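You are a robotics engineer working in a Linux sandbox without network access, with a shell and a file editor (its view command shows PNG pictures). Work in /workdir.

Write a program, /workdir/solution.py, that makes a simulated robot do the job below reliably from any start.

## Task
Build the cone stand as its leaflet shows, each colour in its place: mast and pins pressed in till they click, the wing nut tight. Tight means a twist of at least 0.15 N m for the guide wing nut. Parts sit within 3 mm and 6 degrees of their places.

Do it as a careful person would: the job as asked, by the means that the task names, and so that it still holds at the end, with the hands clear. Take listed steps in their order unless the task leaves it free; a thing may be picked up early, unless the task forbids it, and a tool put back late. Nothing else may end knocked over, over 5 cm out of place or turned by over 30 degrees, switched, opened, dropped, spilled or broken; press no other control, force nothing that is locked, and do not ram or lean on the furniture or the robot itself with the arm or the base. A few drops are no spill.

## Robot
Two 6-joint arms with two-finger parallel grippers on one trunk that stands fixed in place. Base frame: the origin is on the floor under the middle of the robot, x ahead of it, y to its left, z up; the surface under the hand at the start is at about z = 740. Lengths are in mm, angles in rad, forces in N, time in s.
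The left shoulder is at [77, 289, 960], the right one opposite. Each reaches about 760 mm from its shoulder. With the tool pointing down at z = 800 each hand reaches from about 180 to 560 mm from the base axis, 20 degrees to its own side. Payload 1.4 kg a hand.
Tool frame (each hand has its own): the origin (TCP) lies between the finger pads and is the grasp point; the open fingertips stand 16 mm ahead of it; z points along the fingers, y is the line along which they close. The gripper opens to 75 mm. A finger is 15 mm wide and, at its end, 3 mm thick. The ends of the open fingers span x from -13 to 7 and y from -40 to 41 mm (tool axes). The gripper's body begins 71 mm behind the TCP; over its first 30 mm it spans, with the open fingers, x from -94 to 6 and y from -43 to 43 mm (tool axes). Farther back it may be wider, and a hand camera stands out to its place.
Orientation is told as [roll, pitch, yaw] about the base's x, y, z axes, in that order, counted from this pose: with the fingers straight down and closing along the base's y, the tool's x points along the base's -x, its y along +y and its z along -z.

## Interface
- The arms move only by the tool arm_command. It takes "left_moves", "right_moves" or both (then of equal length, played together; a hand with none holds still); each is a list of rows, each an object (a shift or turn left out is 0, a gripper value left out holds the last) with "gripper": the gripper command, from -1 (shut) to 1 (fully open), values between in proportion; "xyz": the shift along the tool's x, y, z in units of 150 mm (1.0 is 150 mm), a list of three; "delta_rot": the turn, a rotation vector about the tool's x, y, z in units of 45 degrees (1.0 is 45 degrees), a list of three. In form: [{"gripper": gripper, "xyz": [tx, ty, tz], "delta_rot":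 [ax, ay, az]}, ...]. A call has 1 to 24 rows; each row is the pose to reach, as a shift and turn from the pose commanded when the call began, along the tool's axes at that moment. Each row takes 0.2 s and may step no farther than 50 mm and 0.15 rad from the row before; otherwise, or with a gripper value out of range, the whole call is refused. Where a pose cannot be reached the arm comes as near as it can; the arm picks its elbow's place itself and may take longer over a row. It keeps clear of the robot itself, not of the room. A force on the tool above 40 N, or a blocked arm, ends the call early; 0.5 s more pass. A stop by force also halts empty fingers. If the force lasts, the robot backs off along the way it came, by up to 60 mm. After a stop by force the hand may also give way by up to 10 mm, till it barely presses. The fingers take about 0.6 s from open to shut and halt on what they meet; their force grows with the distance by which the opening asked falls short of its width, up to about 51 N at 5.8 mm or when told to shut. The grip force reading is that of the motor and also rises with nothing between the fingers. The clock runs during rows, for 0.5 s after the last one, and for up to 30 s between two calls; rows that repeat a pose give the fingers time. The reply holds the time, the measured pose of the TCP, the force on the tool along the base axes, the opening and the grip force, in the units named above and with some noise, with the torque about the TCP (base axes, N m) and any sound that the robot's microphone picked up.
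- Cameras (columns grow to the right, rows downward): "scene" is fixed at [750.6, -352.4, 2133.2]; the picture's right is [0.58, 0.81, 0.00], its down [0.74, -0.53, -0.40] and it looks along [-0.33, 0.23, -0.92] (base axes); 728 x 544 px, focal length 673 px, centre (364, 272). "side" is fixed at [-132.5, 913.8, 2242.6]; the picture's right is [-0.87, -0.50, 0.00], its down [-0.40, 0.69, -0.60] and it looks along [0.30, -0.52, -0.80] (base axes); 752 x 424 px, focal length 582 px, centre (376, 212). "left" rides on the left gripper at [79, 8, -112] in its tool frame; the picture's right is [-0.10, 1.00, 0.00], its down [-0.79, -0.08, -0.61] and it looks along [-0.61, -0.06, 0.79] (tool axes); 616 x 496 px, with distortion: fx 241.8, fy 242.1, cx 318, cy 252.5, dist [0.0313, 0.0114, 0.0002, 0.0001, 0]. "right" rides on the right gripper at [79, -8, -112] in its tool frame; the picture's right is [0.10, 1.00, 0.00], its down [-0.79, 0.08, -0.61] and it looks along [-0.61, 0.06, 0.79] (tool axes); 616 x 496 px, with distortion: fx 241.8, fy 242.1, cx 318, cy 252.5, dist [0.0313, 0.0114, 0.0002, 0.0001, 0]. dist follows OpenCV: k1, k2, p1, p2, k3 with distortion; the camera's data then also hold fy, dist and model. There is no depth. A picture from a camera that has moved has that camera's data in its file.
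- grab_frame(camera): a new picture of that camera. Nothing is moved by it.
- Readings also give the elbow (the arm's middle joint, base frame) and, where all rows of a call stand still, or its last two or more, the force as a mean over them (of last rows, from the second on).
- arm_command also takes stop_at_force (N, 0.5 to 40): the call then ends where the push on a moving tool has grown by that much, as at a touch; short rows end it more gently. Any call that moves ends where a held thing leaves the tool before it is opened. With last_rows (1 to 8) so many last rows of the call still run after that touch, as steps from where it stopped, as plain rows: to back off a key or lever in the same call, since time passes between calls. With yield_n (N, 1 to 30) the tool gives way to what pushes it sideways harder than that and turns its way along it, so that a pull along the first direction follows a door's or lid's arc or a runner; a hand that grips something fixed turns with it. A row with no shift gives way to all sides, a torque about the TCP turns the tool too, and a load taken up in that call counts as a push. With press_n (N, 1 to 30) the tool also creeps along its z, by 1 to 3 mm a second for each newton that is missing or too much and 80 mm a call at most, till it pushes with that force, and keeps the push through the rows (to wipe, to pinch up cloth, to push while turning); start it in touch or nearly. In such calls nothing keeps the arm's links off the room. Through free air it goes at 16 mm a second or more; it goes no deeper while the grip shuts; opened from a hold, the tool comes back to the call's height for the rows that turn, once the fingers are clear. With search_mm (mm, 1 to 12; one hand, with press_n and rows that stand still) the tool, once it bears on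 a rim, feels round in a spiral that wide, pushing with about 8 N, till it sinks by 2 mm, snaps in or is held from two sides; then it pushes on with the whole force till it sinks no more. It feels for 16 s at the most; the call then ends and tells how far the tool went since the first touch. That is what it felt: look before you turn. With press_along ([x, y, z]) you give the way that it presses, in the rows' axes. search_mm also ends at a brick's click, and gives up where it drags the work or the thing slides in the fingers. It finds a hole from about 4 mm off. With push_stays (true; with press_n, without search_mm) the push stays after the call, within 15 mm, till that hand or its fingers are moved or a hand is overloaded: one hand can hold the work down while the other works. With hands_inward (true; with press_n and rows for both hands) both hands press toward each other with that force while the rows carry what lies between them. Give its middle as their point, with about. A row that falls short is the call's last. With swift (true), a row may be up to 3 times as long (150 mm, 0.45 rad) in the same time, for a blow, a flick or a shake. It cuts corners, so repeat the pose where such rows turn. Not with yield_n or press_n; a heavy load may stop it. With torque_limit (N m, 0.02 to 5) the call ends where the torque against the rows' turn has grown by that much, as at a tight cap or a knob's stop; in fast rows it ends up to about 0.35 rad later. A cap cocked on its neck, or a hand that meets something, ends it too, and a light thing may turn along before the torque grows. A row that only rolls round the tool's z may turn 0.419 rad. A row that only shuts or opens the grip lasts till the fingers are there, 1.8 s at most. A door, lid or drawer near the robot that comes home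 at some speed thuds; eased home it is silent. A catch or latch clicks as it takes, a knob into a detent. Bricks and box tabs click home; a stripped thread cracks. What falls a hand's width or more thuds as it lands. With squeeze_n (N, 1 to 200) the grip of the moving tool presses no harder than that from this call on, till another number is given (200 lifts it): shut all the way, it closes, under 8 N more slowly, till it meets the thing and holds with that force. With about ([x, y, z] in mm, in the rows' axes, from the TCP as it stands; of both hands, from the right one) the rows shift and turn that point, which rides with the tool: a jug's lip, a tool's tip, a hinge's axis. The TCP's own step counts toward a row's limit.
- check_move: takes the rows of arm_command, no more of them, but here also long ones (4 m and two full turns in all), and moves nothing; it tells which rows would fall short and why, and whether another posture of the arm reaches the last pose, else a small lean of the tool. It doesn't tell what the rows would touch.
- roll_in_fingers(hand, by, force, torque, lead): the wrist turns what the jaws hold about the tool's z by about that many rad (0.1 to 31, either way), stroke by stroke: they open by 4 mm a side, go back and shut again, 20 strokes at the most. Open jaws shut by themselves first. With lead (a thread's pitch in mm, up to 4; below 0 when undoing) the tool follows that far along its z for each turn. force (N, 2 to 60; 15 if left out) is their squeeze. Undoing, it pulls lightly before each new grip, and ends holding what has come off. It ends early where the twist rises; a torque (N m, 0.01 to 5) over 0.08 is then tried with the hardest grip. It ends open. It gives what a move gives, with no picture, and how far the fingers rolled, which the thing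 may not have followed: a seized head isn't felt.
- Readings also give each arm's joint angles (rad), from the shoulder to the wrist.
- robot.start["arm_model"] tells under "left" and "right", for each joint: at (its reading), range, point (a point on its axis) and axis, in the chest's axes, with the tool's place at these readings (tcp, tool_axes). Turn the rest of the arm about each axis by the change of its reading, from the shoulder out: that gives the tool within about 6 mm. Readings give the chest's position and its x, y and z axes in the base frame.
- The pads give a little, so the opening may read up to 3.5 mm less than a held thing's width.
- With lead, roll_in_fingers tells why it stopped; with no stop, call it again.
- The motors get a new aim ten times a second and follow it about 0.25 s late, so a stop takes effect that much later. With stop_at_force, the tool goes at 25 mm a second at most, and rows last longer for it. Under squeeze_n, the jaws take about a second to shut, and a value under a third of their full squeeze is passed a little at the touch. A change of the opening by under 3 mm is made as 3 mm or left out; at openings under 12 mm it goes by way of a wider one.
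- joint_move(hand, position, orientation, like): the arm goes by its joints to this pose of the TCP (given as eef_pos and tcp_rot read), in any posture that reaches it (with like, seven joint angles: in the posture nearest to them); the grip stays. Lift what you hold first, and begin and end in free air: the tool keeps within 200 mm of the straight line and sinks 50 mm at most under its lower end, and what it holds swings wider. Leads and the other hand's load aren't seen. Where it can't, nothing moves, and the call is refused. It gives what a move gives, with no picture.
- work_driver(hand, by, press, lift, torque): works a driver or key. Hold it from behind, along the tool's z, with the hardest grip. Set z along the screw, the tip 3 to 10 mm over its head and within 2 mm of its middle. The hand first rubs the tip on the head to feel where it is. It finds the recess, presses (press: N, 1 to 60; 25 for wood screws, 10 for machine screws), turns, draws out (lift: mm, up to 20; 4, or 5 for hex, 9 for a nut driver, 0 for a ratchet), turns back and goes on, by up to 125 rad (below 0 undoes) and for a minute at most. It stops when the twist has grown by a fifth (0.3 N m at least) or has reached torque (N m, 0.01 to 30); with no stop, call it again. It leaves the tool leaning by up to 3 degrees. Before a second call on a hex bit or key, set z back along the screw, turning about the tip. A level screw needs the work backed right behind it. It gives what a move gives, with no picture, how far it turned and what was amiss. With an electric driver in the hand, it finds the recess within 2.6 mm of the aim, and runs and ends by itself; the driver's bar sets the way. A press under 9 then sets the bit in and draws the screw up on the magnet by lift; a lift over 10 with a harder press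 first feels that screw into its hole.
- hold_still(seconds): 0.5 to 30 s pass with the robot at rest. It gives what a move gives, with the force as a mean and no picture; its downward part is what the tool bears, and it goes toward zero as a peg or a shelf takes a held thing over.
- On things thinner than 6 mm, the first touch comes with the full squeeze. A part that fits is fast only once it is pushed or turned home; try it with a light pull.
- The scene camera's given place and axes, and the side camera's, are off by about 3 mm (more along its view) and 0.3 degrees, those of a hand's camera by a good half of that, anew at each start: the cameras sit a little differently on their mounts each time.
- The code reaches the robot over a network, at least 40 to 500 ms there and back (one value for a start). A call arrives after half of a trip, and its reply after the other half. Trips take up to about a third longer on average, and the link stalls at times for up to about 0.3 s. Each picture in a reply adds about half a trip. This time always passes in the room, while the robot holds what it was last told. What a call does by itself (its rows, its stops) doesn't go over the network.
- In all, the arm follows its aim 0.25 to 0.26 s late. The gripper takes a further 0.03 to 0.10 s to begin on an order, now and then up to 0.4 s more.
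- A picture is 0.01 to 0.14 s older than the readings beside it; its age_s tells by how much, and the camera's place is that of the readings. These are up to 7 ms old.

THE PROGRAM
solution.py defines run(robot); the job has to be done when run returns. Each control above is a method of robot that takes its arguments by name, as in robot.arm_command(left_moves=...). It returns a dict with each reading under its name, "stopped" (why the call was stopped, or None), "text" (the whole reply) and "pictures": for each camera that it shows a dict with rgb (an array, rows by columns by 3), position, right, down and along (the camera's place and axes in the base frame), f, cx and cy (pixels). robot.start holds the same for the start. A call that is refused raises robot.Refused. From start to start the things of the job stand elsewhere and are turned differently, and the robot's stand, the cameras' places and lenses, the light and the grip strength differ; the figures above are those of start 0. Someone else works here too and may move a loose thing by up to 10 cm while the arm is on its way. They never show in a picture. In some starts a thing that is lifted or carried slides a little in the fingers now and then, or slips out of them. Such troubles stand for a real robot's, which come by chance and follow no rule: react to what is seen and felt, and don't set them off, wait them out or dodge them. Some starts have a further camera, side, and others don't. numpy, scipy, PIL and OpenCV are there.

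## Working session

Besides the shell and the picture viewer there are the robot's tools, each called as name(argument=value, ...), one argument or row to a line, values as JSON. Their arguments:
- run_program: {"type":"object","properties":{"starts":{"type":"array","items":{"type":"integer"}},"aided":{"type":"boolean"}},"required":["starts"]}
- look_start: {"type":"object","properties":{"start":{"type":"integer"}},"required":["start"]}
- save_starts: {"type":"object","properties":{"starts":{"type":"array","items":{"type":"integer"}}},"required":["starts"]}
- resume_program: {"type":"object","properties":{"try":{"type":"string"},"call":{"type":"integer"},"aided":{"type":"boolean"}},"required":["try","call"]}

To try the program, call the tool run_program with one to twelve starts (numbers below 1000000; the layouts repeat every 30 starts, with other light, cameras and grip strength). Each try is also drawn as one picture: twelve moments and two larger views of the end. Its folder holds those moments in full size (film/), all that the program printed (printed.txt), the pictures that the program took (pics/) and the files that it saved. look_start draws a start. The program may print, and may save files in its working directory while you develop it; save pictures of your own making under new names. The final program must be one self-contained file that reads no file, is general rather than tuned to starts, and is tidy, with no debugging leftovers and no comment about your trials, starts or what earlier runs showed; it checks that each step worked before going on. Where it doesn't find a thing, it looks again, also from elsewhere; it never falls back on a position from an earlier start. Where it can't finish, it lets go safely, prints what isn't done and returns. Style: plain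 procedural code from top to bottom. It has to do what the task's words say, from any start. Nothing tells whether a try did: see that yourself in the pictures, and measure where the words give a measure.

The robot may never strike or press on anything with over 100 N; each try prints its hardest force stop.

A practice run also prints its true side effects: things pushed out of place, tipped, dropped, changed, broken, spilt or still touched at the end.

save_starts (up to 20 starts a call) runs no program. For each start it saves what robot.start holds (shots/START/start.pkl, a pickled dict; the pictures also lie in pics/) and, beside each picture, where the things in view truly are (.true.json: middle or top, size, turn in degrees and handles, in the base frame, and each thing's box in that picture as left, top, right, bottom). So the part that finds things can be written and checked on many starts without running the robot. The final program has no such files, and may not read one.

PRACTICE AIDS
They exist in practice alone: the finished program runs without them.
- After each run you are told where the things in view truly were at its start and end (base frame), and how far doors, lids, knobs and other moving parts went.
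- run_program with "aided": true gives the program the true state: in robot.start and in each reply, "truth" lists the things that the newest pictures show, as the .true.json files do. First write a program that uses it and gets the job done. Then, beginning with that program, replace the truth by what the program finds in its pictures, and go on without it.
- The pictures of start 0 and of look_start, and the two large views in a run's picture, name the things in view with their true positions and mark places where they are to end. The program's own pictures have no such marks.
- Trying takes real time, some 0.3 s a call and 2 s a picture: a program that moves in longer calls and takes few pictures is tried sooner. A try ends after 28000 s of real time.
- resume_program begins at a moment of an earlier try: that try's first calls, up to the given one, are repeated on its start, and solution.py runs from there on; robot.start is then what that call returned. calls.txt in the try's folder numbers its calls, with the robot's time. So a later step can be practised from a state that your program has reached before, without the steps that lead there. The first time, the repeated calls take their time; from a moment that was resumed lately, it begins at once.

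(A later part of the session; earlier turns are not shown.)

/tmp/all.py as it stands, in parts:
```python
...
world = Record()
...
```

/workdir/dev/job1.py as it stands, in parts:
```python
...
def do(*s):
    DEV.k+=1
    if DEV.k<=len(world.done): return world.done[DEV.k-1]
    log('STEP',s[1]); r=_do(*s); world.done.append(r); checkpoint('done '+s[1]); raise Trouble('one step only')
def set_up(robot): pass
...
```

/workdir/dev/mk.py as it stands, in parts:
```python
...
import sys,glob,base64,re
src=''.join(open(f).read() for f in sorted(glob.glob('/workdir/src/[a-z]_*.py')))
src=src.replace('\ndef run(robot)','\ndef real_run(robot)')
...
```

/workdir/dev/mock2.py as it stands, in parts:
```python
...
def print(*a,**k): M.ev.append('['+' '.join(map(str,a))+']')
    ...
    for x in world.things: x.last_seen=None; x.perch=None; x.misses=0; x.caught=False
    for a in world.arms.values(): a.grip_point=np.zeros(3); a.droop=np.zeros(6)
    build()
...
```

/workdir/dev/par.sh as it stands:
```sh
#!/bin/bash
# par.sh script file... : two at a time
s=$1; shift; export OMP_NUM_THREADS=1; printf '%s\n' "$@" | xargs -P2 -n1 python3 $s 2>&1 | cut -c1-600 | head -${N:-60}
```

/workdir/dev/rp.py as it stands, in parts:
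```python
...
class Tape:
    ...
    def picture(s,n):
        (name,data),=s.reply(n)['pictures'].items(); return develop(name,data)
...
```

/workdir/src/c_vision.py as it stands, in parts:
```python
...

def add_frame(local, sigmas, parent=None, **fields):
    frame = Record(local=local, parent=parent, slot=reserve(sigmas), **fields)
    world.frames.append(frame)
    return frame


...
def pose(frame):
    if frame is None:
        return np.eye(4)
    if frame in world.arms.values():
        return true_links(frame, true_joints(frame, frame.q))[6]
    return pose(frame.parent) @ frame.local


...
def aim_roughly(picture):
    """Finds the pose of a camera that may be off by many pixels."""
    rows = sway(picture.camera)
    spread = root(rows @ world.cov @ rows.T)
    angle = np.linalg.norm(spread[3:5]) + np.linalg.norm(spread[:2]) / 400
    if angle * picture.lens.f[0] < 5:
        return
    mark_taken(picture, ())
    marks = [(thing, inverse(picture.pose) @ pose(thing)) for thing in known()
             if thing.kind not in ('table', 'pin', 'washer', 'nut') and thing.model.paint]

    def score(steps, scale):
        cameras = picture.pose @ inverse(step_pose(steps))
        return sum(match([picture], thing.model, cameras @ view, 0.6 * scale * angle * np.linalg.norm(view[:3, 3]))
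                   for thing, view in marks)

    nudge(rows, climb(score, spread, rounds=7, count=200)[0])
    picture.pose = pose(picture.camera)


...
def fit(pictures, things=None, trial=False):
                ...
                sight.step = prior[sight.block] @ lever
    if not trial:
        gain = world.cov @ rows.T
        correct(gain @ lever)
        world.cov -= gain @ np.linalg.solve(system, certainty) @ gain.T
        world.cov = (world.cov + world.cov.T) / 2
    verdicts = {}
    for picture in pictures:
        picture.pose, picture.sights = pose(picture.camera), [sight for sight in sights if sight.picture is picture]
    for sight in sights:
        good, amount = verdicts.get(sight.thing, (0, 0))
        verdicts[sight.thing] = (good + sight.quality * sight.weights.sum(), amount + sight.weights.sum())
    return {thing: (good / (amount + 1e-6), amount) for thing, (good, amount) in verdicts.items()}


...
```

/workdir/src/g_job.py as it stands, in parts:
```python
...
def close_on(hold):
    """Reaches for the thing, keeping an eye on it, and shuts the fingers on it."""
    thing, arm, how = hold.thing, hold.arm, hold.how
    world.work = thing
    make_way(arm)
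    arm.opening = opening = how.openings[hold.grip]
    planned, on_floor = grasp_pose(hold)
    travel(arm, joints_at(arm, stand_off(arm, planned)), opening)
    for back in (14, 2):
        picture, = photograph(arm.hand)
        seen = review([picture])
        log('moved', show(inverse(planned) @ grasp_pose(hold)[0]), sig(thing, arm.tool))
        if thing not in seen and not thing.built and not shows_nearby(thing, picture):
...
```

View /tmp/s.png

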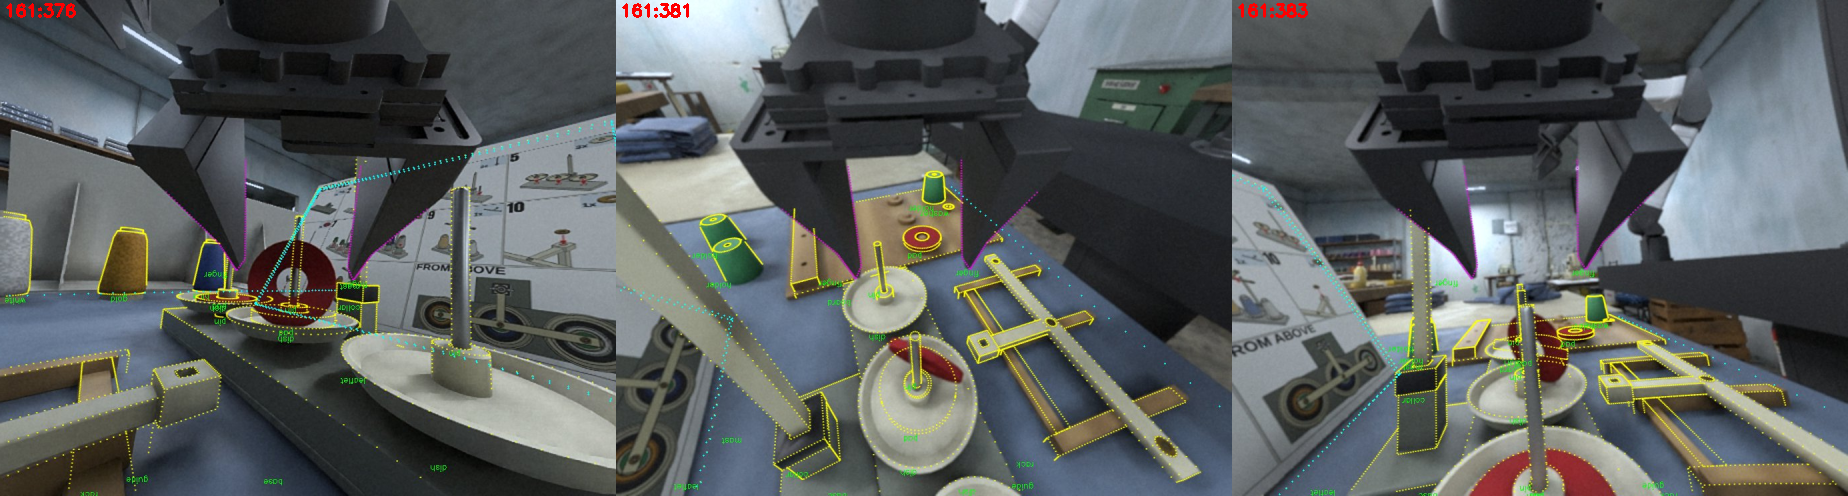

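```bash
cd /workdir; sed -i 's/a.droop=np.zeros(6)/a.droop=np.zeros(6); a.proper=True/' dev/mock2.py; (dev/par.sh dev/mock2.py $(head -4 dev/cks2.txt) > /tmp/mock.txt 2>&1 &); cat src/a_geometry.py src/b_shapes.py
```

```text
"""Builds the cone stand: mast, collar, pins, dishes, pads, holders, cones, guide, washer and wing nut.

Every part has a small model of its edges. Pictures are fitted to these models in one filter, which also learns
how far each arm truly lies from its readings. Lengths are in mm, angles in rad, poses are 4 x 4 matrices.
"""
import re

import cv2
import numpy as np
from scipy.sparse.csgraph import dijkstra
from scipy.spatial import cKDTree
from scipy.spatial.transform import Rotation

X, Y, Z = 0, 1, 2
DEG = np.pi / 180
TABLE = 740.0
SIDE = {'left': 1.0, 'right': -1.0}
SHOULDER = {'left': (60.0, 300.0, 960.0), 'right': (60.0, -300.0, 960.0)}
OTHER = {'left': 'right', 'right': 'left'}
JOINT_LOW = np.array([-2.583, -1.535, 0.035, -1.535, 0.035, -2.059])
JOINT_HIGH = np.array([3.019, 2.059, 3.054, 1.535, 3.106, 2.059])


class Record:
    """A bundle of named values."""

    def __init__(self, **fields):
        self.__dict__.update(fields)


class Trouble(Exception):
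    """A step did not work out."""


world = Record()


# ---------------------------------------------------------------- poses and arm kinematics

def unit(v):
    return v / np.maximum(np.linalg.norm(v, axis=-1, keepdims=True), 1e-9)


def shift(x=0.0, y=0.0, z=0.0):
    x, y, z = np.broadcast_arrays(x, y, z)
    T = np.zeros(x.shape + (4, 4)) + np.eye(4)
    T[..., X, 3], T[..., Y, 3], T[..., Z, 3] = x, y, z
    return T


def turn(axis, angle):
    i, j = (axis + 1) % 3, (axis + 2) % 3
    T = np.zeros(np.shape(angle) + (4, 4)) + np.eye(4)
    T[..., i, i] = T[..., j, j] = np.cos(angle)
    T[..., j, i] = np.sin(angle)
    T[..., i, j] = -np.sin(angle)
    return T


def inverse(T):
    out = np.zeros(T.shape)
    out[..., :3, :3] = np.swapaxes(T[..., :3, :3], -1, -2)
    out[..., :3, 3] = -(out[..., :3, :3] @ T[..., :3, 3:])[..., 0]
    out[..., 3, 3] = 1
    return out


def apply(T, points):
    """Points (n x 3) moved by one pose or by each of many."""
    return points @ np.swapaxes(T[..., :3, :3], -1, -2) + T[..., None, :3, 3]


def step_pose(step):
    """The pose for a shift and a rotation vector."""
    T = shift(step[..., 0], step[..., 1], step[..., 2])
    T[..., :3, :3] = Rotation.from_rotvec(step[..., 3:]).as_matrix()
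    return T


def pose_step(T):
    return np.concatenate([T[..., :3, 3], Rotation.from_matrix(T[..., :3, :3]).as_rotvec()], -1)


def blend(A, B, shares):
    """Poses on the straight way from A to B."""
    return A @ step_pose(np.multiply.outer(shares, pose_step(inverse(A) @ B)))


def carry_over(T):
    """Turns a small step of a frame into the step of a frame that sits at T in it."""
    R = T[:3, :3].T
    return np.block([[R, R @ np.cross(T[:3, 3], np.eye(3))], [np.zeros((3, 3)), R]])


def tool_pose(place, yaw=0.0, pitch=0.0):
    """Fingers down, pitched forward and then turned about the vertical."""
    return shift(*place) @ turn(Z, yaw) @ turn(Y, np.pi - pitch)


def links(hand, q, shoulder=np.eye(4)):
    """The frames of the six links and of the tool."""
    s = SIDE[hand]
    frames = [shoulder @ turn(Z, -s * q[..., 0])]
    for offset, axis, angle in (((20, 0, 0), Y, q[..., 1]), ((0, 0, 264), Y, q[..., 2]), ((-60, 0, 245), Y, q[..., 3]),
                                ((0, 0, 74), X, -s * q[..., 4]), ((0, 0, 0), Y, q[..., 5]),
                                ((44, -s * 166.3, 0), X, s * np.pi / 2)):
        T = turn(axis, angle)
        T[..., :3, 3] = offset
        frames.append(frames[-1] @ T)
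    return frames


def solve_joints(hand, T):
    """Joint angles for tool poses given in the shoulder's frame, NaN where the arm is too short."""
    s = SIDE[hand]
    wrist = T[..., :3, 3] - 166.3 * T[..., :3, Z] - 44 * T[..., :3, X]
    yaw = np.arctan2(wrist[..., Y], wrist[..., X])
    R = turn(Z, -yaw) @ T
    bend = np.arccos(np.clip(-s * R[..., Y, Z], -1, 1))
    pitch = np.arctan2(R[..., X, Z], R[..., Z, Z])
    R = turn(X, s * bend) @ turn(Y, -pitch) @ R
    out = np.hypot(wrist[..., X], wrist[..., Y]) - 20 - 74 * np.sin(pitch)
    up = wrist[..., Z] - 74 * np.cos(pitch)
    forearm = np.hypot(60, 245)
    cosine = (out ** 2 + up ** 2 - 264 ** 2 - forearm ** 2) / (2 * 264 * forearm)
    fold = np.arccos(np.where(abs(cosine) <= 1, cosine, np.nan))
    shoulder = np.arctan2(out, up) - np.arctan2(forearm * np.sin(fold), 264 + forearm * cosine)
    elbow = fold + np.arctan2(60, 245)
    tilt = (pitch - shoulder - elbow + np.pi) % (2 * np.pi) - np.pi
    return np.stack([-s * yaw, shoulder, elbow, tilt, bend, np.arctan2(-R[..., Z, X], R[..., X, X])], -1)


def joint_room(q):
    """How far the joints stay from their limits and the arm from being stretched out."""
    room = np.minimum(np.minimum(q - JOINT_LOW, JOINT_HIGH - q).min(-1), 0.4 * (q[..., 2] - 0.35))
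    return np.nan_to_num(room, nan=-1.0)


def joint_axes(hand, frames):
    axes = ((0, 0, -SIDE[hand]), (0, 1, 0), (0, 1, 0), (0, 1, 0), (-SIDE[hand], 0, 0), (0, 1, 0))
    return np.stack([T[..., :3, :3] @ axis for T, axis in zip(frames, axes)], -2)


def jacobian(hand, q):
    """The tool's shift and turn, in the shoulder's axes, per radian of each joint."""
    frames = links(hand, q)
    axes = joint_axes(hand, frames)
    levers = np.stack([frames[6][..., :3, 3] - T[..., :3, 3] for T in frames[:6]], -2)
    return np.swapaxes(np.concatenate([np.cross(axes, levers), axes], -1), -1, -2)


def weight_torques(hand, q):
    """The torque of the arm's own weight on each joint, in N m."""
    frames = links(hand, q)
    axes = joint_axes(hand, frames)
    torques = np.zeros(q.shape)
    for link, mass, centre in ((1, 1.4, (0, 0, 132)), (2, 1.0, (-55, 0, 120)), (3, 0.45, (0, 0, 60)), (4, 0.4, (0, 0, 0)),
                               (6, 0.65, (-42, 0, -85))):
        place = frames[link][..., :3, :3] @ centre + frames[link][..., :3, 3]
        for j in range(1, min(link + 1, 6)):
            lever = place - frames[j][..., :3, 3]
            torques[..., j] += 9.8e-3 * mass * (axes[..., j, Y] * lever[..., X] - axes[..., j, X] * lever[..., Y])
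    return torques


# ---------------------------------------------------------------- shapes
# An edge sample is (point, step along the edge, normal of one face, normal of the other face).
# A solid is convex: rows of (outward normal, offset), with its corner points beside it.

def line(a, b, normal, other_normal):
    count = int(np.clip(np.linalg.norm(b - a) / 1.5, 3, 50))
    points = a + np.outer((np.arange(count) + 0.5) / count, b - a)
    return np.hstack([points, np.tile(np.r_[(b - a) / count, normal, other_normal], (count, 1))])


def round_about(count):
    angles = np.arange(count) * 2 * np.pi / count
    return np.c_[np.cos(angles), np.sin(angles), 0 * angles]


def circle(radius, z, facing, outward, slope=0.0):
    out = round_about(int(np.clip(4 * radius, 16, 72)))
    along = np.cross((0, 0, 1), out) * 2 * np.pi * radius / len(out)
    return np.hstack([radius * out + (0, 0, z), along, 0 * out + (0, 0, facing), unit(outward * out + (0, 0, slope))])


def piece(edges=(), solids=(), cones=(), paint=()):
    """Paint is a list of (colour, points on the surface with their normals)."""
    return Record(edges=list(edges), solids=list(solids), cones=list(cones), paint=list(paint))


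def prism(outline, y0, y1, colour, hidden=()):
    """An anticlockwise convex outline in (x, z), drawn out along y. Sides listed as hidden have no edges."""
    corners = np.insert(np.array(outline, float), 1, 0, axis=1)
    following = np.roll(corners, -1, 0)
    normals = unit(np.cross((0, 1, 0), following - corners))
    near, far, across = np.array([0, y0, 0.0]), np.array([0, y1, 0.0]), np.array([0, 1.0, 0])
    edges, spots = [], []
    for i, (a, b) in enumerate(zip(corners, following)):
        if i in hidden:
            continue
        edges += [line(a + near, b + near, normals[i], -across), line(a + far, b + far, normals[i], across)]
        if (i - 1) % len(corners) not in hidden:
            edges.append(line(a + near, a + far, normals[i], normals[i - 1]))
        for u in shares(np.linalg.norm(b - a)):
            spots += [np.r_[a + u * (b - a) + near + v * (far - near), normals[i]] for v in shares(y1 - y0)]
        for u in shares(np.linalg.norm(b - a)):
            inner = 0.6 * (a + u * (b - a)) + 0.4 * corners.mean(0)
            spots += [np.r_[inner + near, -across], np.r_[inner + far, across]]
    planes = np.vstack([np.c_[normals, np.sum(normals * corners, 1)], [0, 1, 0, y1], [0, -1, 0, -y0]])
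    return piece(edges, [(planes, np.vstack([corners + near, corners + far]))], paint=[(colour, np.array(spots))])


def shares(length):
    count = int(np.clip(np.sqrt(length / 3), 1, 8))
    return (np.arange(count) + 0.5) / count


def box(x, y, z, colour, hidden=()):
    """Its sides count 0 to 3: bottom, +x, top, -x."""
    return prism([(x[0], z[0]), (x[1], z[0]), (x[1], z[1]), (x[0], z[1])], y[0], y[1], colour, hidden)


def cone(z0, r0, z1, r1, colour, bore=0.0, rims=(-1, 1)):
    slope = (r0 - r1) / (z1 - z0)
    out = round_about(12)
    normals = unit(out + (0, 0, slope))
    planes = np.vstack([np.c_[normals, np.sum(normals * (0.98 * r0 * out + (0, 0, z0)), 1)], [0, 0, 1, z1], [0, 0, -1, -z0]])
    ends = [(z, r, facing) for z, r, facing in ((z0, r0, -1), (z1, r1, 1)) if facing in rims]
    spots = [np.c_[(r0 + u * (r1 - r0)) * out + (0, 0, z0 + u * (z1 - z0)), normals] for u in shares(z1 - z0)]
    spots += [np.c_[(bore + u * (r - bore)) * out + (0, 0, z), 0 * out + (0, 0, facing)]
              for z, r, facing in ends if r - bore > 2 for u in shares(r - bore)]
    return piece([circle(r, z, facing, 1, slope) for z, r, facing in ends],
                 [(planes, np.vstack([r0 * out + (0, 0, z0), r1 * out + (0, 0, z1)]))], [(z0, r0, z1, r1)],
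                 [(colour, np.vstack(spots))])


def round_hole(radius, z, facing=1):
    return piece([circle(radius, z, facing, 0, facing)])


def square_hole(half, z, facing=1):
    corners = np.array([(half, half, z), (-half, half, z), (-half, -half, z), (half, -half, z)])
    return piece([line(corners[i - 1], corners[i], (0, 0, facing), (0, 0, facing)) for i in range(4)])


def moved(T, part):
    R = T[:3, :3].T
    edges = [np.hstack([apply(T, e[:, :3]), e[:, 3:6] @ R, e[:, 6:9] @ R, e[:, 9:] @ R]) for e in part.edges]
    solids = [(np.c_[p[:, :3] @ R, p[:, 3] + p[:, :3] @ R @ T[:3, 3]], apply(T, c)) for p, c in part.solids]
    return piece(edges, solids, paint=[(colour, np.c_[apply(T, s[:, :3]), s[:, 3:] @ R]) for colour, s in part.paint])


def bulk(part):
    """The part only as something that is in the way."""
    return piece(solids=part.solids)


UPRIGHT, UPSIDE_DOWN, LYING, TIPPED = np.eye(4), turn(X, np.pi), turn(X, np.pi / 2), turn(X, 115 * DEG)


def model(*parts, rests=(UPRIGHT,), layings=None, repeats=1, deck=None):
    """Rests are the ways it can lie, layings those in which it is put down, each with those into which it may tip.
    It looks the same so many times in a turn (0: always). Things may lie on its deck."""
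    solids = [solid for part in parts for solid in part.solids]
    corners = np.vstack([c for _, c in solids])
    paint = {}
    for colour, spots in (entry for part in parts for entry in part.paint):
        buried = np.any([(spots[:, :3] @ p[:, :3].T - p[:, 3] + spots[:, 3:] @ p[:, :3].T * 0.3).max(1) < 0 for p, _ in solids], 0)
        paint[colour] = np.vstack([paint.get(colour, np.zeros((0, 6))), spots[~buried]])
    edges = np.vstack([np.zeros((0, 12))] + [e for part in parts for e in part.edges])
    cones = np.array([c for part in parts for c in part.cones]).reshape(-1, 4)
    skin = [corners, edges[::3, :3]]
    skin += [(r0 + u * (r1 - r0)) * round_about(8) + (0, 0, z0 + u * (z1 - z0))
             for z0, r0, z1, r1 in cones for u in np.arange(8, z1 - z0, 8) / (z1 - z0)]
    skin = np.vstack(skin)
    skin = skin[np.sort(np.unique(np.round(skin / 5), axis=0, return_index=True)[1])]
    middle = (corners.min(0) + corners.max(0)) / 2
    return Record(edges=edges, cones=cones, paint=paint, solids=solids, skin=skin, middle=middle,
                  planes=np.vstack([p for p, _ in solids]), firsts=np.cumsum([0] + [len(p) for p, _ in solids[:-1]]),
                  radius=np.linalg.norm(corners - middle, axis=1).max(), rests=rests, repeats=repeats, deck=deck,
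                  layings=layings or [rests[:1]])


PIN_PLACES = (95.0, 0.0, -95.0)
CONE_COLOURS = ('gold', 'blue', 'white')
SOCKET = (75.0, 0.0, 45.0)
MAST_LENGTH = 215.0
TENON_TOP = MAST_LENGTH + 11.7
STUD_TOP = TENON_TOP + 9.5
PIN_TOP = 86.0
WING = [(5.5, 1.8), (17.4, 8.2), (17.3, 17.0), (14.0, 18.4), (10.0, 16.5), (5.5, 4.0)]
FINGER_BACK = [(6, 3.3, 15.5), (6, 7.3, -11), (6, 21.0, -45)]
FINGER_EDGE = [(-3, 0.3, 15.5), (-22, 1.0, -4), (-45, 2.0, -28)]


def spool(colour):
    rests = UPRIGHT, turn(X, 95.7 * DEG)
    return model(cone(20, 30.8, 98, 22.55, colour, rims=()), cone(11, 30.5, 20, 30.8, colour, bore=29, rims=(-1,)),
                 cone(98, 22.55, 109, 19, colour, bore=16, rims=(1,)), cone(109, 15.5, 115, 15.25, 'cream', bore=13, rims=(1,)),
                 round_hole(11.8, 115), bulk(cone(0, 27, 11, 27, 'cream')), rests=rests, layings=[[rest] for rest in rests], repeats=0)


def bands(colour, heights):
    """Spots of paint round the mast, which tell where it ends."""
    return piece(paint=[(colour, np.vstack([np.c_[5 * round_about(4) + (0, 0, z), round_about(4)] for z in heights]))])


def mast_tip():
    """The tenon and the stud."""
    return (box((-3.4, 3.4), (-3.4, 3.4), (MAST_LENGTH, TENON_TOP), 'steel', hidden=(0,)),
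            cone(TENON_TOP, 2.4, STUD_TOP, 2.4, 'steel', rims=(1,)))


def felt_pad(squashed=1.0):
    """In the fingers the pad is oval."""
    ring = [cone(0, 27.7, 6, 27.7, 'red', bore=9.85), round_hole(9.85, 6), round_hole(9.85, 0, -1)]
    return model(*[moved(np.diag([1, squashed, 1, 1]), part) if squashed < 1 else part for part in ring], repeats=0)


def halo(half_x, half_y, z):
    """Spots round a metal part that are not of it, so that the edge of something larger is not taken for it."""
    ring = round_about(16) * (half_x, half_y, 0) + (0, 0, z)
    return piece(paint=[('not steel', np.vstack([np.c_[ring, 0 * ring + (0, 0, facing)] for facing in (1, -1)]))])


def finger():
    edges = [line(np.array(a, float), np.array(b, float), (1, 0, 0), (0, 0, -1))
             for track in (FINGER_BACK, FINGER_EDGE, [FINGER_BACK[0], FINGER_EDGE[0]]) for a, b in zip(track, track[1:])]
    return model(piece(edges), bulk(box((0, 1), (2, 3), (0, 1), 'black')))


def table():
    """Counted from its near left corner."""
    corner, up = np.zeros(3), (0, 0, 1)
    spots = [(u, -9, 0, *up) for u in np.arange(20, 800, 40)] + [(9, -u, 0, *up) for u in np.arange(20, 800, 40)]
    return model(piece([line(corner, np.array(end), up, up) for end in ((830.0, 0, 0), (0, -830.0, 0))], paint=[('table', np.array(spots))]),
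                 bulk(box((0, 830), (-1300, 0), (-30, 0), 'table')))


MODELS = {
    'table': table(),
    'leaflet': model(prism([(0, 0), (3, -2), (161, 256), (158, 258)], -205, 205, 'paper'),
                     bulk(prism([(0, 0), (190, 0), (150, 240)], -212, 212, 'paper'))),
    'board': model(box((-150, 150), (-105, 105), (0, 8), 'wood'), box((120, 150), (-100, 100), (8, 22), 'wood', hidden=(0,)),
                   *[bulk(moved(shift(-30, y), cone(8, 8, 23, 8, 'wood'))) for y in (-72, 0, 72)],
                   bulk(moved(shift(-110), cone(8, 4, 22, 3, 'wood'))), deck=(150, 105, 8)),
    'rack': model(*[box((-57, 57), (y - 5, y + 5), (0, 12), 'wood') for y in (-75, 0, 75)],
                  *[box((37, 49), y, (0, 12), 'wood') for y in ((-70, -5), (5, 70))], deck=(57, 80, 12)),
    'base': model(box((-40, 40), (-145, 145), (0, 20), 'base'), box((40, 100), (-40, 40), (0, 10), 'base', hidden=(3,)),
                  box((63, 87), (-12, 12), (10, 45), 'base'), moved(shift(75), square_hole(5.2, 45)),
                  *[moved(shift(0, y), round_hole(3.1, 20)) for y in PIN_PLACES], deck=(40, 145, 20)),
    'mast': model(box((-4.95, 4.95), (-4.95, 4.95), (0, MAST_LENGTH), 'cream'), *mast_tip(),
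                  bands('cream', (2, 5, MAST_LENGTH - 5, MAST_LENGTH - 2)),
                  bands('not cream', (-5, -2, MAST_LENGTH + 2, MAST_LENGTH + 5)), rests=(LYING,), repeats=4),
    'mast tip': model(*mast_tip()),
    'wood end': model(bulk(box((-4, 4), (-4, 4), (0, 6), 'cream')), bands('cream', (1, 3, 6)), bands('not cream', (-1, -3, -6))),
    'collar': model(box((-13, 13), (-13, 13), (0, 14), 'black'), square_hole(5.5, 14), square_hole(5.5, 0, -1),
                    rests=(UPRIGHT, LYING), layings=[[UPRIGHT], [LYING]], repeats=4),
    'pin': model(cone(0, 9, 8, 9, 'steel', bore=3), cone(8, 2.9, PIN_TOP - 1, 2.9, 'steel', rims=(1,)),
                 bulk(cone(-12, 2.9, 0, 2.9, 'steel')), rests=(turn(X, 94 * DEG),), repeats=0),
    'dish': model(round_hole(43, 9), cone(4, 8.7, 16, 8.7, 'cream', bore=3.2, rims=(1,)), round_hole(3.2, 16),
                  piece(paint=cone(0, 36, 4, 36, 'cream', bore=9).paint), bulk(cone(0, 36, 4, 39, 'cream')),
                  *[bulk(moved(turn(Z, a), box((37, 42), (-17, 17), (4, 9), 'cream'))) for a in np.arange(8) * np.pi / 4],
                  rests=(UPRIGHT, turn(X, 170 * DEG)), repeats=0),
    'pad': felt_pad(), 'held pad': felt_pad(0.945),
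    'holder': model(cone(0, 22.5, 45.5, 17.5, 'green', bore=3.4, rims=(-1,)), cone(45.5, 17.5, 50, 14.1, 'green', bore=3.4, rims=(1,)),
                    round_hole(3.4, 50), round_hole(3.4, 0, -1),
                    rests=(UPRIGHT, turn(X, 97 * DEG), UPSIDE_DOWN), layings=[[UPRIGHT], [turn(X, 97 * DEG)]], repeats=0),
    'gold': spool('gold'), 'blue': spool('blue'), 'white': spool('white'),
    'guide': model(box((-81.8, -68.2), (-108, 108), (0.2, 7.8), 'cream'), box((-68.2, -10), (-6, 6), (0, 8), 'cream', hidden=(1, 3)),
                   box((-10, 10), (-10, 10), (0, 12), 'cream'), square_hole(3.65, 12), square_hole(3.65, 0, -1),
                   *[moved(shift(-75, y), round_hole(4.7, 8.5)) for y in PIN_PLACES]),
    'washer': model(cone(0, 9, 2, 9, 'brass', bore=3, rims=(1,)), round_hole(3, 2), repeats=0),
    'nut': model(cone(0, 7.1, 8.2, 7.1, 'chrome', bore=3.1), round_hole(3.1, 0, -1), round_hole(3.1, 8.2),
                 *[moved(turn(Z, a), prism(WING, -2.25, 2.25, 'chrome', hidden=(5,))) for a in (0, np.pi)],
                 halo(23, 15, 0), moved(shift(z=10) @ LYING, halo(24, 17, 0)), repeats=2,
                 layings=[[UPRIGHT], [LYING, TIPPED]],
                 rests=(LYING, UPRIGHT, TIPPED, UPSIDE_DOWN, *LYING @ turn(Z, np.array([-16, -8, 8, 16]) * DEG))),
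    'finger': finger(),
    'trunk': model(bulk(box((-80, 160), (-427, 427), (795, 856), 'black')), bulk(box((-90, -5), (-42, 42), (850, 1900), 'black'))),
    'neighbours': model(bulk(box((20, 900), (12, 400), (0, 295), 'paper'))),
}


# ---------------------------------------------------------------- the arms as balls (x, y, z, radius)

def row_of_balls(a, b, radius, count):
    return np.c_[np.linspace(a, b, count), np.full(count, radius)]


def finger_balls():
    rows = []
    for z, radius in ((14.3, 1.7), (10, 2), (5, 2.4), (-1, 2.8), (-8, 3.3), (-16, 4.3), (-26, 6), (-38, 8), (-52, 10)):
        far = np.interp(z, (-48, -40, -28, 16), (-90, -60, -45, -3)) + radius
        y = np.interp(z, (-48, -11, 16), (22.5, 7.4, 3.4)) - radius
        rows.append(row_of_balls((6 - radius, y, z), (far, y, z), radius, int(np.ceil((6 - far) / (2.4 * radius)))))
    return np.vstack(rows)


FINGER_BALLS = finger_balls()
HAND_BALLS = np.vstack([row_of_balls((-82, y, -75), (-6, y, -75), 14, 5) for y in (-30, -10, 10, 30)]
                       + [row_of_balls((-44, 0, -105), (-44, 0, -185), 34, 4), [(-84, 0, -98, 22)],
                          row_of_balls((-5, -4, -122), (62, -7, -122), 8, 7), row_of_balls((82, -18, -122), (82, 2, -122), 17, 3)])
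COLUMN = np.array([(-9.0, 0, -90), (-9, 0, -45), (20, 0, 0)])
LINK_BALLS = {1: row_of_balls((0, 0, 60), (0, 0, 264), 44, 5),
              2: np.vstack([[(-30, 0, 10, 52)], row_of_balls((-60, 0, 50), (-60, 0, 200), 44, 4), [(-60, 0, 245, 52)]]),
              3: np.array([(-35, 0, 35, 42), (-55, 0, 74, 38), (-82, 0, 74, 38)], float)}


def hand_balls(hand, opening):
    """The fingers, then the rest of the hand, in the tool's frame."""
    one = FINGER_BALLS + (0, opening / 2, 0, 0)
    return np.vstack([one, one * (1, -1, 1, 1), HAND_BALLS * (1, -SIDE[hand], 1, 1)])


def arm_balls(frames):
    """Centres and radii of the balls that stand for the links."""
    return (np.concatenate([apply(frames[link], balls[:, :3]) for link, balls in LINK_BALLS.items()], -2),
            np.concatenate([balls[:, 3] for balls in LINK_BALLS.values()]))
```

```bash
cd /workdir; cat > dev/final.py <<'EOF'
"""final.py [out]: strips the logging from src -> out (default /workdir/final.py), and lints it"""
import ast,glob,sys,builtins,re
s=''.join(open(f).read() for f in sorted(glob.glob('/workdir/src/[a-z]_*.py')))
for a,b in (("    world.work = thing\n",""),
            ("picture.pose, picture.sights = pose(picture.camera), [sight for sight in sights if sight.picture is picture]","picture.pose = pose(picture.camera)")):
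    assert s.count(a)==1,a; s=s.replace(a,b)
L=s.split('\n'); drop=set()
for n in ast.walk(ast.parse(s)):
    if isinstance(n,ast.Expr) and isinstance(n.value,ast.Call) and getattr(n.value.func,'id','') in('log','checkpoint'):
        drop|=set(range(n.lineno-1,n.end_lineno))
s='\n'.join(l for i,l in enumerate(L) if i not in drop)
open(sys.argv[1] if len(sys.argv)>1 else '/workdir/final.py','w').write(s)
t=ast.parse(s)
names=lambda n,c:[x.id for x in ast.walk(n) if isinstance(x,ast.Name) and isinstance(x.ctx,c)]
top={n.name for n in t.body if isinstance(n,(ast.FunctionDef,ast.ClassDef))}|{x for n in t.body if isinstance(n,ast.Assign) for g in n.targets for x in names(g,ast.Store)}|{(a.asname or a.name) for n in t.body if isinstance(n,(ast.Import,ast.ImportFrom)) for a in n.names}
print('unused top',top-set(names(t,ast.Load))-{'run'})
for f in t.body:
    if isinstance(f,ast.FunctionDef):
        st=set(names(f,ast.Store))|{a.arg for a in ast.walk(f) if isinstance(a,ast.arg)}|{x.name for x in ast.walk(f) if isinstance(x,(ast.FunctionDef,ast.ExceptHandler)) and x is not f}
        ld=set(names(f,ast.Load))
        if st-ld-{'_',None}: print('unused in',f.name,st-ld-{'_'})
        if ld-st-top-set(dir(builtins)): print('UNDEFINED in',f.name,ld-st-top-set(dir(builtins)))
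        if st&top: print('shadows in',f.name,st&top)
at=lambda c:{x.attr for x in ast.walk(t) if isinstance(x,ast.Attribute) and isinstance(x.ctx,c)}
kw={k.arg for x in ast.walk(t) if isinstance(x,ast.Call) and (getattr(x.func,'id','') in('Record','add_frame') or getattr(x.func,'attr','')=='update') for k in x.keywords}
print('unread fields',(at(ast.Store)|kw)-at(ast.Load)-{None})
L=s.split('\n'); print(len(L),'lines;',{w:sum(len(l)>w for l in L) for w in(120,130,140,150)})
EOF
python3 dev/final.py; cat /tmp/mock.txt; awk 'length>135{print FILENAME": "FNR": "$0}' final.py | cut -c1-220
```

```text
unused top {'SOCKET'}
shadows in blend {'shares'}
shadows in solve_joints {'fold'}
shadows in prism {'outline'}
shadows in first_look {'table'}
unused in plan_pick {'T'}
unread fields set()
2807 lines; {120: 97, 130: 29, 140: 6, 150: 1}
final.py: 337:     return model(piece([line(corner, np.array(end), up, up) for end in ((830.0, 0, 0), (0, -830.0, 0))], paint=[('table', np.array(spots))]),
final.py: 426: ARM_DOUBT = np.array([[0.4, 0.5, 0.5, 2.5, 2, 2], [0.001, 0.02, 0.04, 0.1, 0.35, 0.1], [0.03] * 6, [0.05, 0.05, 0.06, 0.08, 0.08, 0.08]]) * DEG
final.py: 450:     thing = add_frame(local, sigmas, parent, kind=kind, model=MODELS[kind], built=False, last_seen=None, perch=None, misses=0, caught=False)
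final.py: 612:             world.cameras[name] = add_frame(inverse(arm.tool.local) @ mount, doubt((1.5, 1.5, 3), 0.2), arm.tool, gain=None, mount=mount)
final.py: 865:         scores += in_lots(lambda lot: 0.5 * colour_match(picture, shape, lot, blur // 2) + edge_match(picture, shape, lot, blur), poses)
final.py: 1144:         return match(pictures, shape, tried, 0.7 * pitch * scale) - unusual - 0.005 * propped - 0.08 * np.hypot(steps[:, 3], steps[:, 4])
final.py: 1667:     """Finds a lost thing: on its perch, at the likeliest spots in a picture from above, on the stand, or else by going over the table."""
final.py: 1798:                   entry=entry, leeway=leeway, picks=alike if picks is None else picks, press=press, slack=slack, short=short, enough=enough, pinch=pinch,
final.py: 1805:     holds = [hold for roll in (-20, -10, 10, 20) for hold in zip(how.poses @ points @ turn(X, roll * DEG) @ inverse(points), how.aheads,
final.py: 1806:                                                                  how.widths + 1, how.openings + 3, how.costs + MAKESHIFT + abs(roll) / 40)]
final.py: 1816:     'mast': handling(grips([(0, 0, z) for z in (85, 100, 115, 135, 150)], [-90, -70, *range(45, 96, 5)], 7, 10, 9, best=60), spins(4), 200, 45, 35,
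final.py: 1826:                       + grips([(-32, 0, 5), (-48, 0, 5)], STEEP, 10, 12, 8, yaws=(0, 180), cost=0.6), spins(1), 200, 25, 22, enough=6.5),
final.py: 1903:         holds[hand] = holds_at(arm, thing, seat_pose(seat), seat.turns[hand], seat.moves, how.poses, how.widths + LET_GO, caution, how.press)
final.py: 1948:     handy = 2 * np.minimum(low - reach, 45) + 0.5 * np.minimum(high, 200) - 0.2 * abs(np.hypot(spots[:, X] - 60, abs(spots[:, Y]) - 300) - 320)
final.py: 2382:     sigmas = doubt((0.4, 0.4, 0.5), 1) if clicked else doubt((2, 2, 4), 0.7) if seat.kind in CONE_COLOURS else doubt((0.6, 0.6, 4), 1.5)
```

```bash
cd /workdir; awk 'length>128 && length<=135{print FNR": "$0}' final.py | cut -c1-220; cat /tmp/mock.txt
```

```text
269:         buried = np.any([(spots[:, :3] @ p[:, :3].T - p[:, 3] + spots[:, 3:] @ p[:, :3].T * 0.3).max(1) < 0 for p, _ in solids], 0)
301:                  round_hole(11.8, 115), bulk(cone(0, 27, 11, 27, 'cream')), rests=rests, layings=[[rest] for rest in rests], repeats=0)
357:     'wood end': model(bulk(box((-4, 4), (-4, 4), (0, 6), 'cream')), bands('cream', (1, 3, 6)), bands('not cream', (-1, -3, -6))),
367:     'holder': model(cone(0, 22.5, 45.5, 17.5, 'green', bore=3.4, rims=(-1,)), cone(45.5, 17.5, 50, 14.1, 'green', bore=3.4, rims=(1,)),
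371:     'guide': model(box((-81.8, -68.2), (-108, 108), (0.2, 7.8), 'cream'), box((-68.2, -10), (-6, 6), (0, 8), 'cream', hidden=(1, 3)),
381:     'trunk': model(bulk(box((-80, 160), (-427, 427), (795, 856), 'black')), bulk(box((-90, -5), (-42, 42), (850, 1900), 'black'))),
404:                           row_of_balls((-5, -4, -122), (62, -7, -122), 8, 7), row_of_balls((82, -18, -122), (82, 2, -122), 17, 3)])
703:     spots = apply(pose(tables[0]), grid * (400, 410, 0) + (415, -425, 0)) if tables else grid * (320, 380, 0) + (540, -30, TABLE)
803:     """For each pose, from -1 to 1, whether the shape's faces have their colours. Chrome that mirrors the floor looks like it."""
912:     """If the thing matches the pictures clearly better close by, moves it there and loosens its pose. Returns the best match."""
975:             facing &= in_sight(picture, seen, project(picture, seen)) & (abs(apply(T, samples[:, :3])[:, Z] - TABLE + 14) > 15.3)
1004:     """Fits the filter to pictures of one moment, unless it is a trial. Returns for each thing how well and how much it was seen."""
1236:         distances = np.linalg.norm(apart[..., :3, 3], axis=-1) + 40 * np.linalg.norm(apart[..., :3, :3] - np.eye(3), axis=(2, 3))
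1344:     In free air, most of what the arm then falls short by is put down to its droop, but only a little of it close to the work."""
1448:     costs = (np.linalg.norm(eyes - point, axis=1) / distance + 1.5 * abs(steep - sights[:, Z]) + 0.15 * abs(joints - arm.q).max(1)
1610:     picture = look_from_near(point, max(good_distance(thing) + 15, 2.2 * radius), steep=0.85 if thing.model.middle[Z] > 20 else 1)
1797:     return Record(poses=poses, aheads=aheads, widths=widths, openings=openings, costs=costs, alike=alike, squeeze=squeeze, lift=lift,
1819:                        picks=np.vstack([way @ spins(4) @ turn(Z, off * DEG) for way in (UPRIGHT, FLIPPED) for off in (0, -14, 14)])),
1822:     'pad': handling(grips([(0, 0, 3)], STEEP, 8, 55, 6), spins(24), 30, 15, 68, leeway=1.2, slack=1.5, short=7, enough=2, pinch=50.5),
1832:                     + grips([(0, 0, 4.4)], range(-30, 61, 10), 14, 9.5, 6.5, (0, 180), 20, MAKESHIFT + 1, LYING), spins(2), 30, 15, 8),
1878:                 gaps[left] = np.minimum(gaps[left], hand_gaps(arm, tried[left], opening, (thing,) * (i > 2), False, 4 + 4 * caution))
1882:     costs = (0.04 / (abs(room) + 0.03) + 1.5 / (np.maximum(gaps, 0) + 2) + 0.2 * abs(joints[:, 5]) + slopes * (2 + lifts ** 2 / 2)
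1884:     costs = np.where(gaps > 2 * caution - 2, costs + world.variety * world.random.random(len(costs)), np.inf).reshape(len(turns), -1)
2030:     """Follows a load that has slid between the fingers, most likely straight down, or has swung about the line between their tips."""
2059:         score = home_in(thing, pictures, doubt((1, 0.3, 3), (rocking, 5, rocking)), gripped @ shift(*arm.grip_point) @ plumb(arm))
2280:     """Looks at the load, and from the side too if it has slid. One that no longer sits well is lifted clear, to be taken anew."""
```

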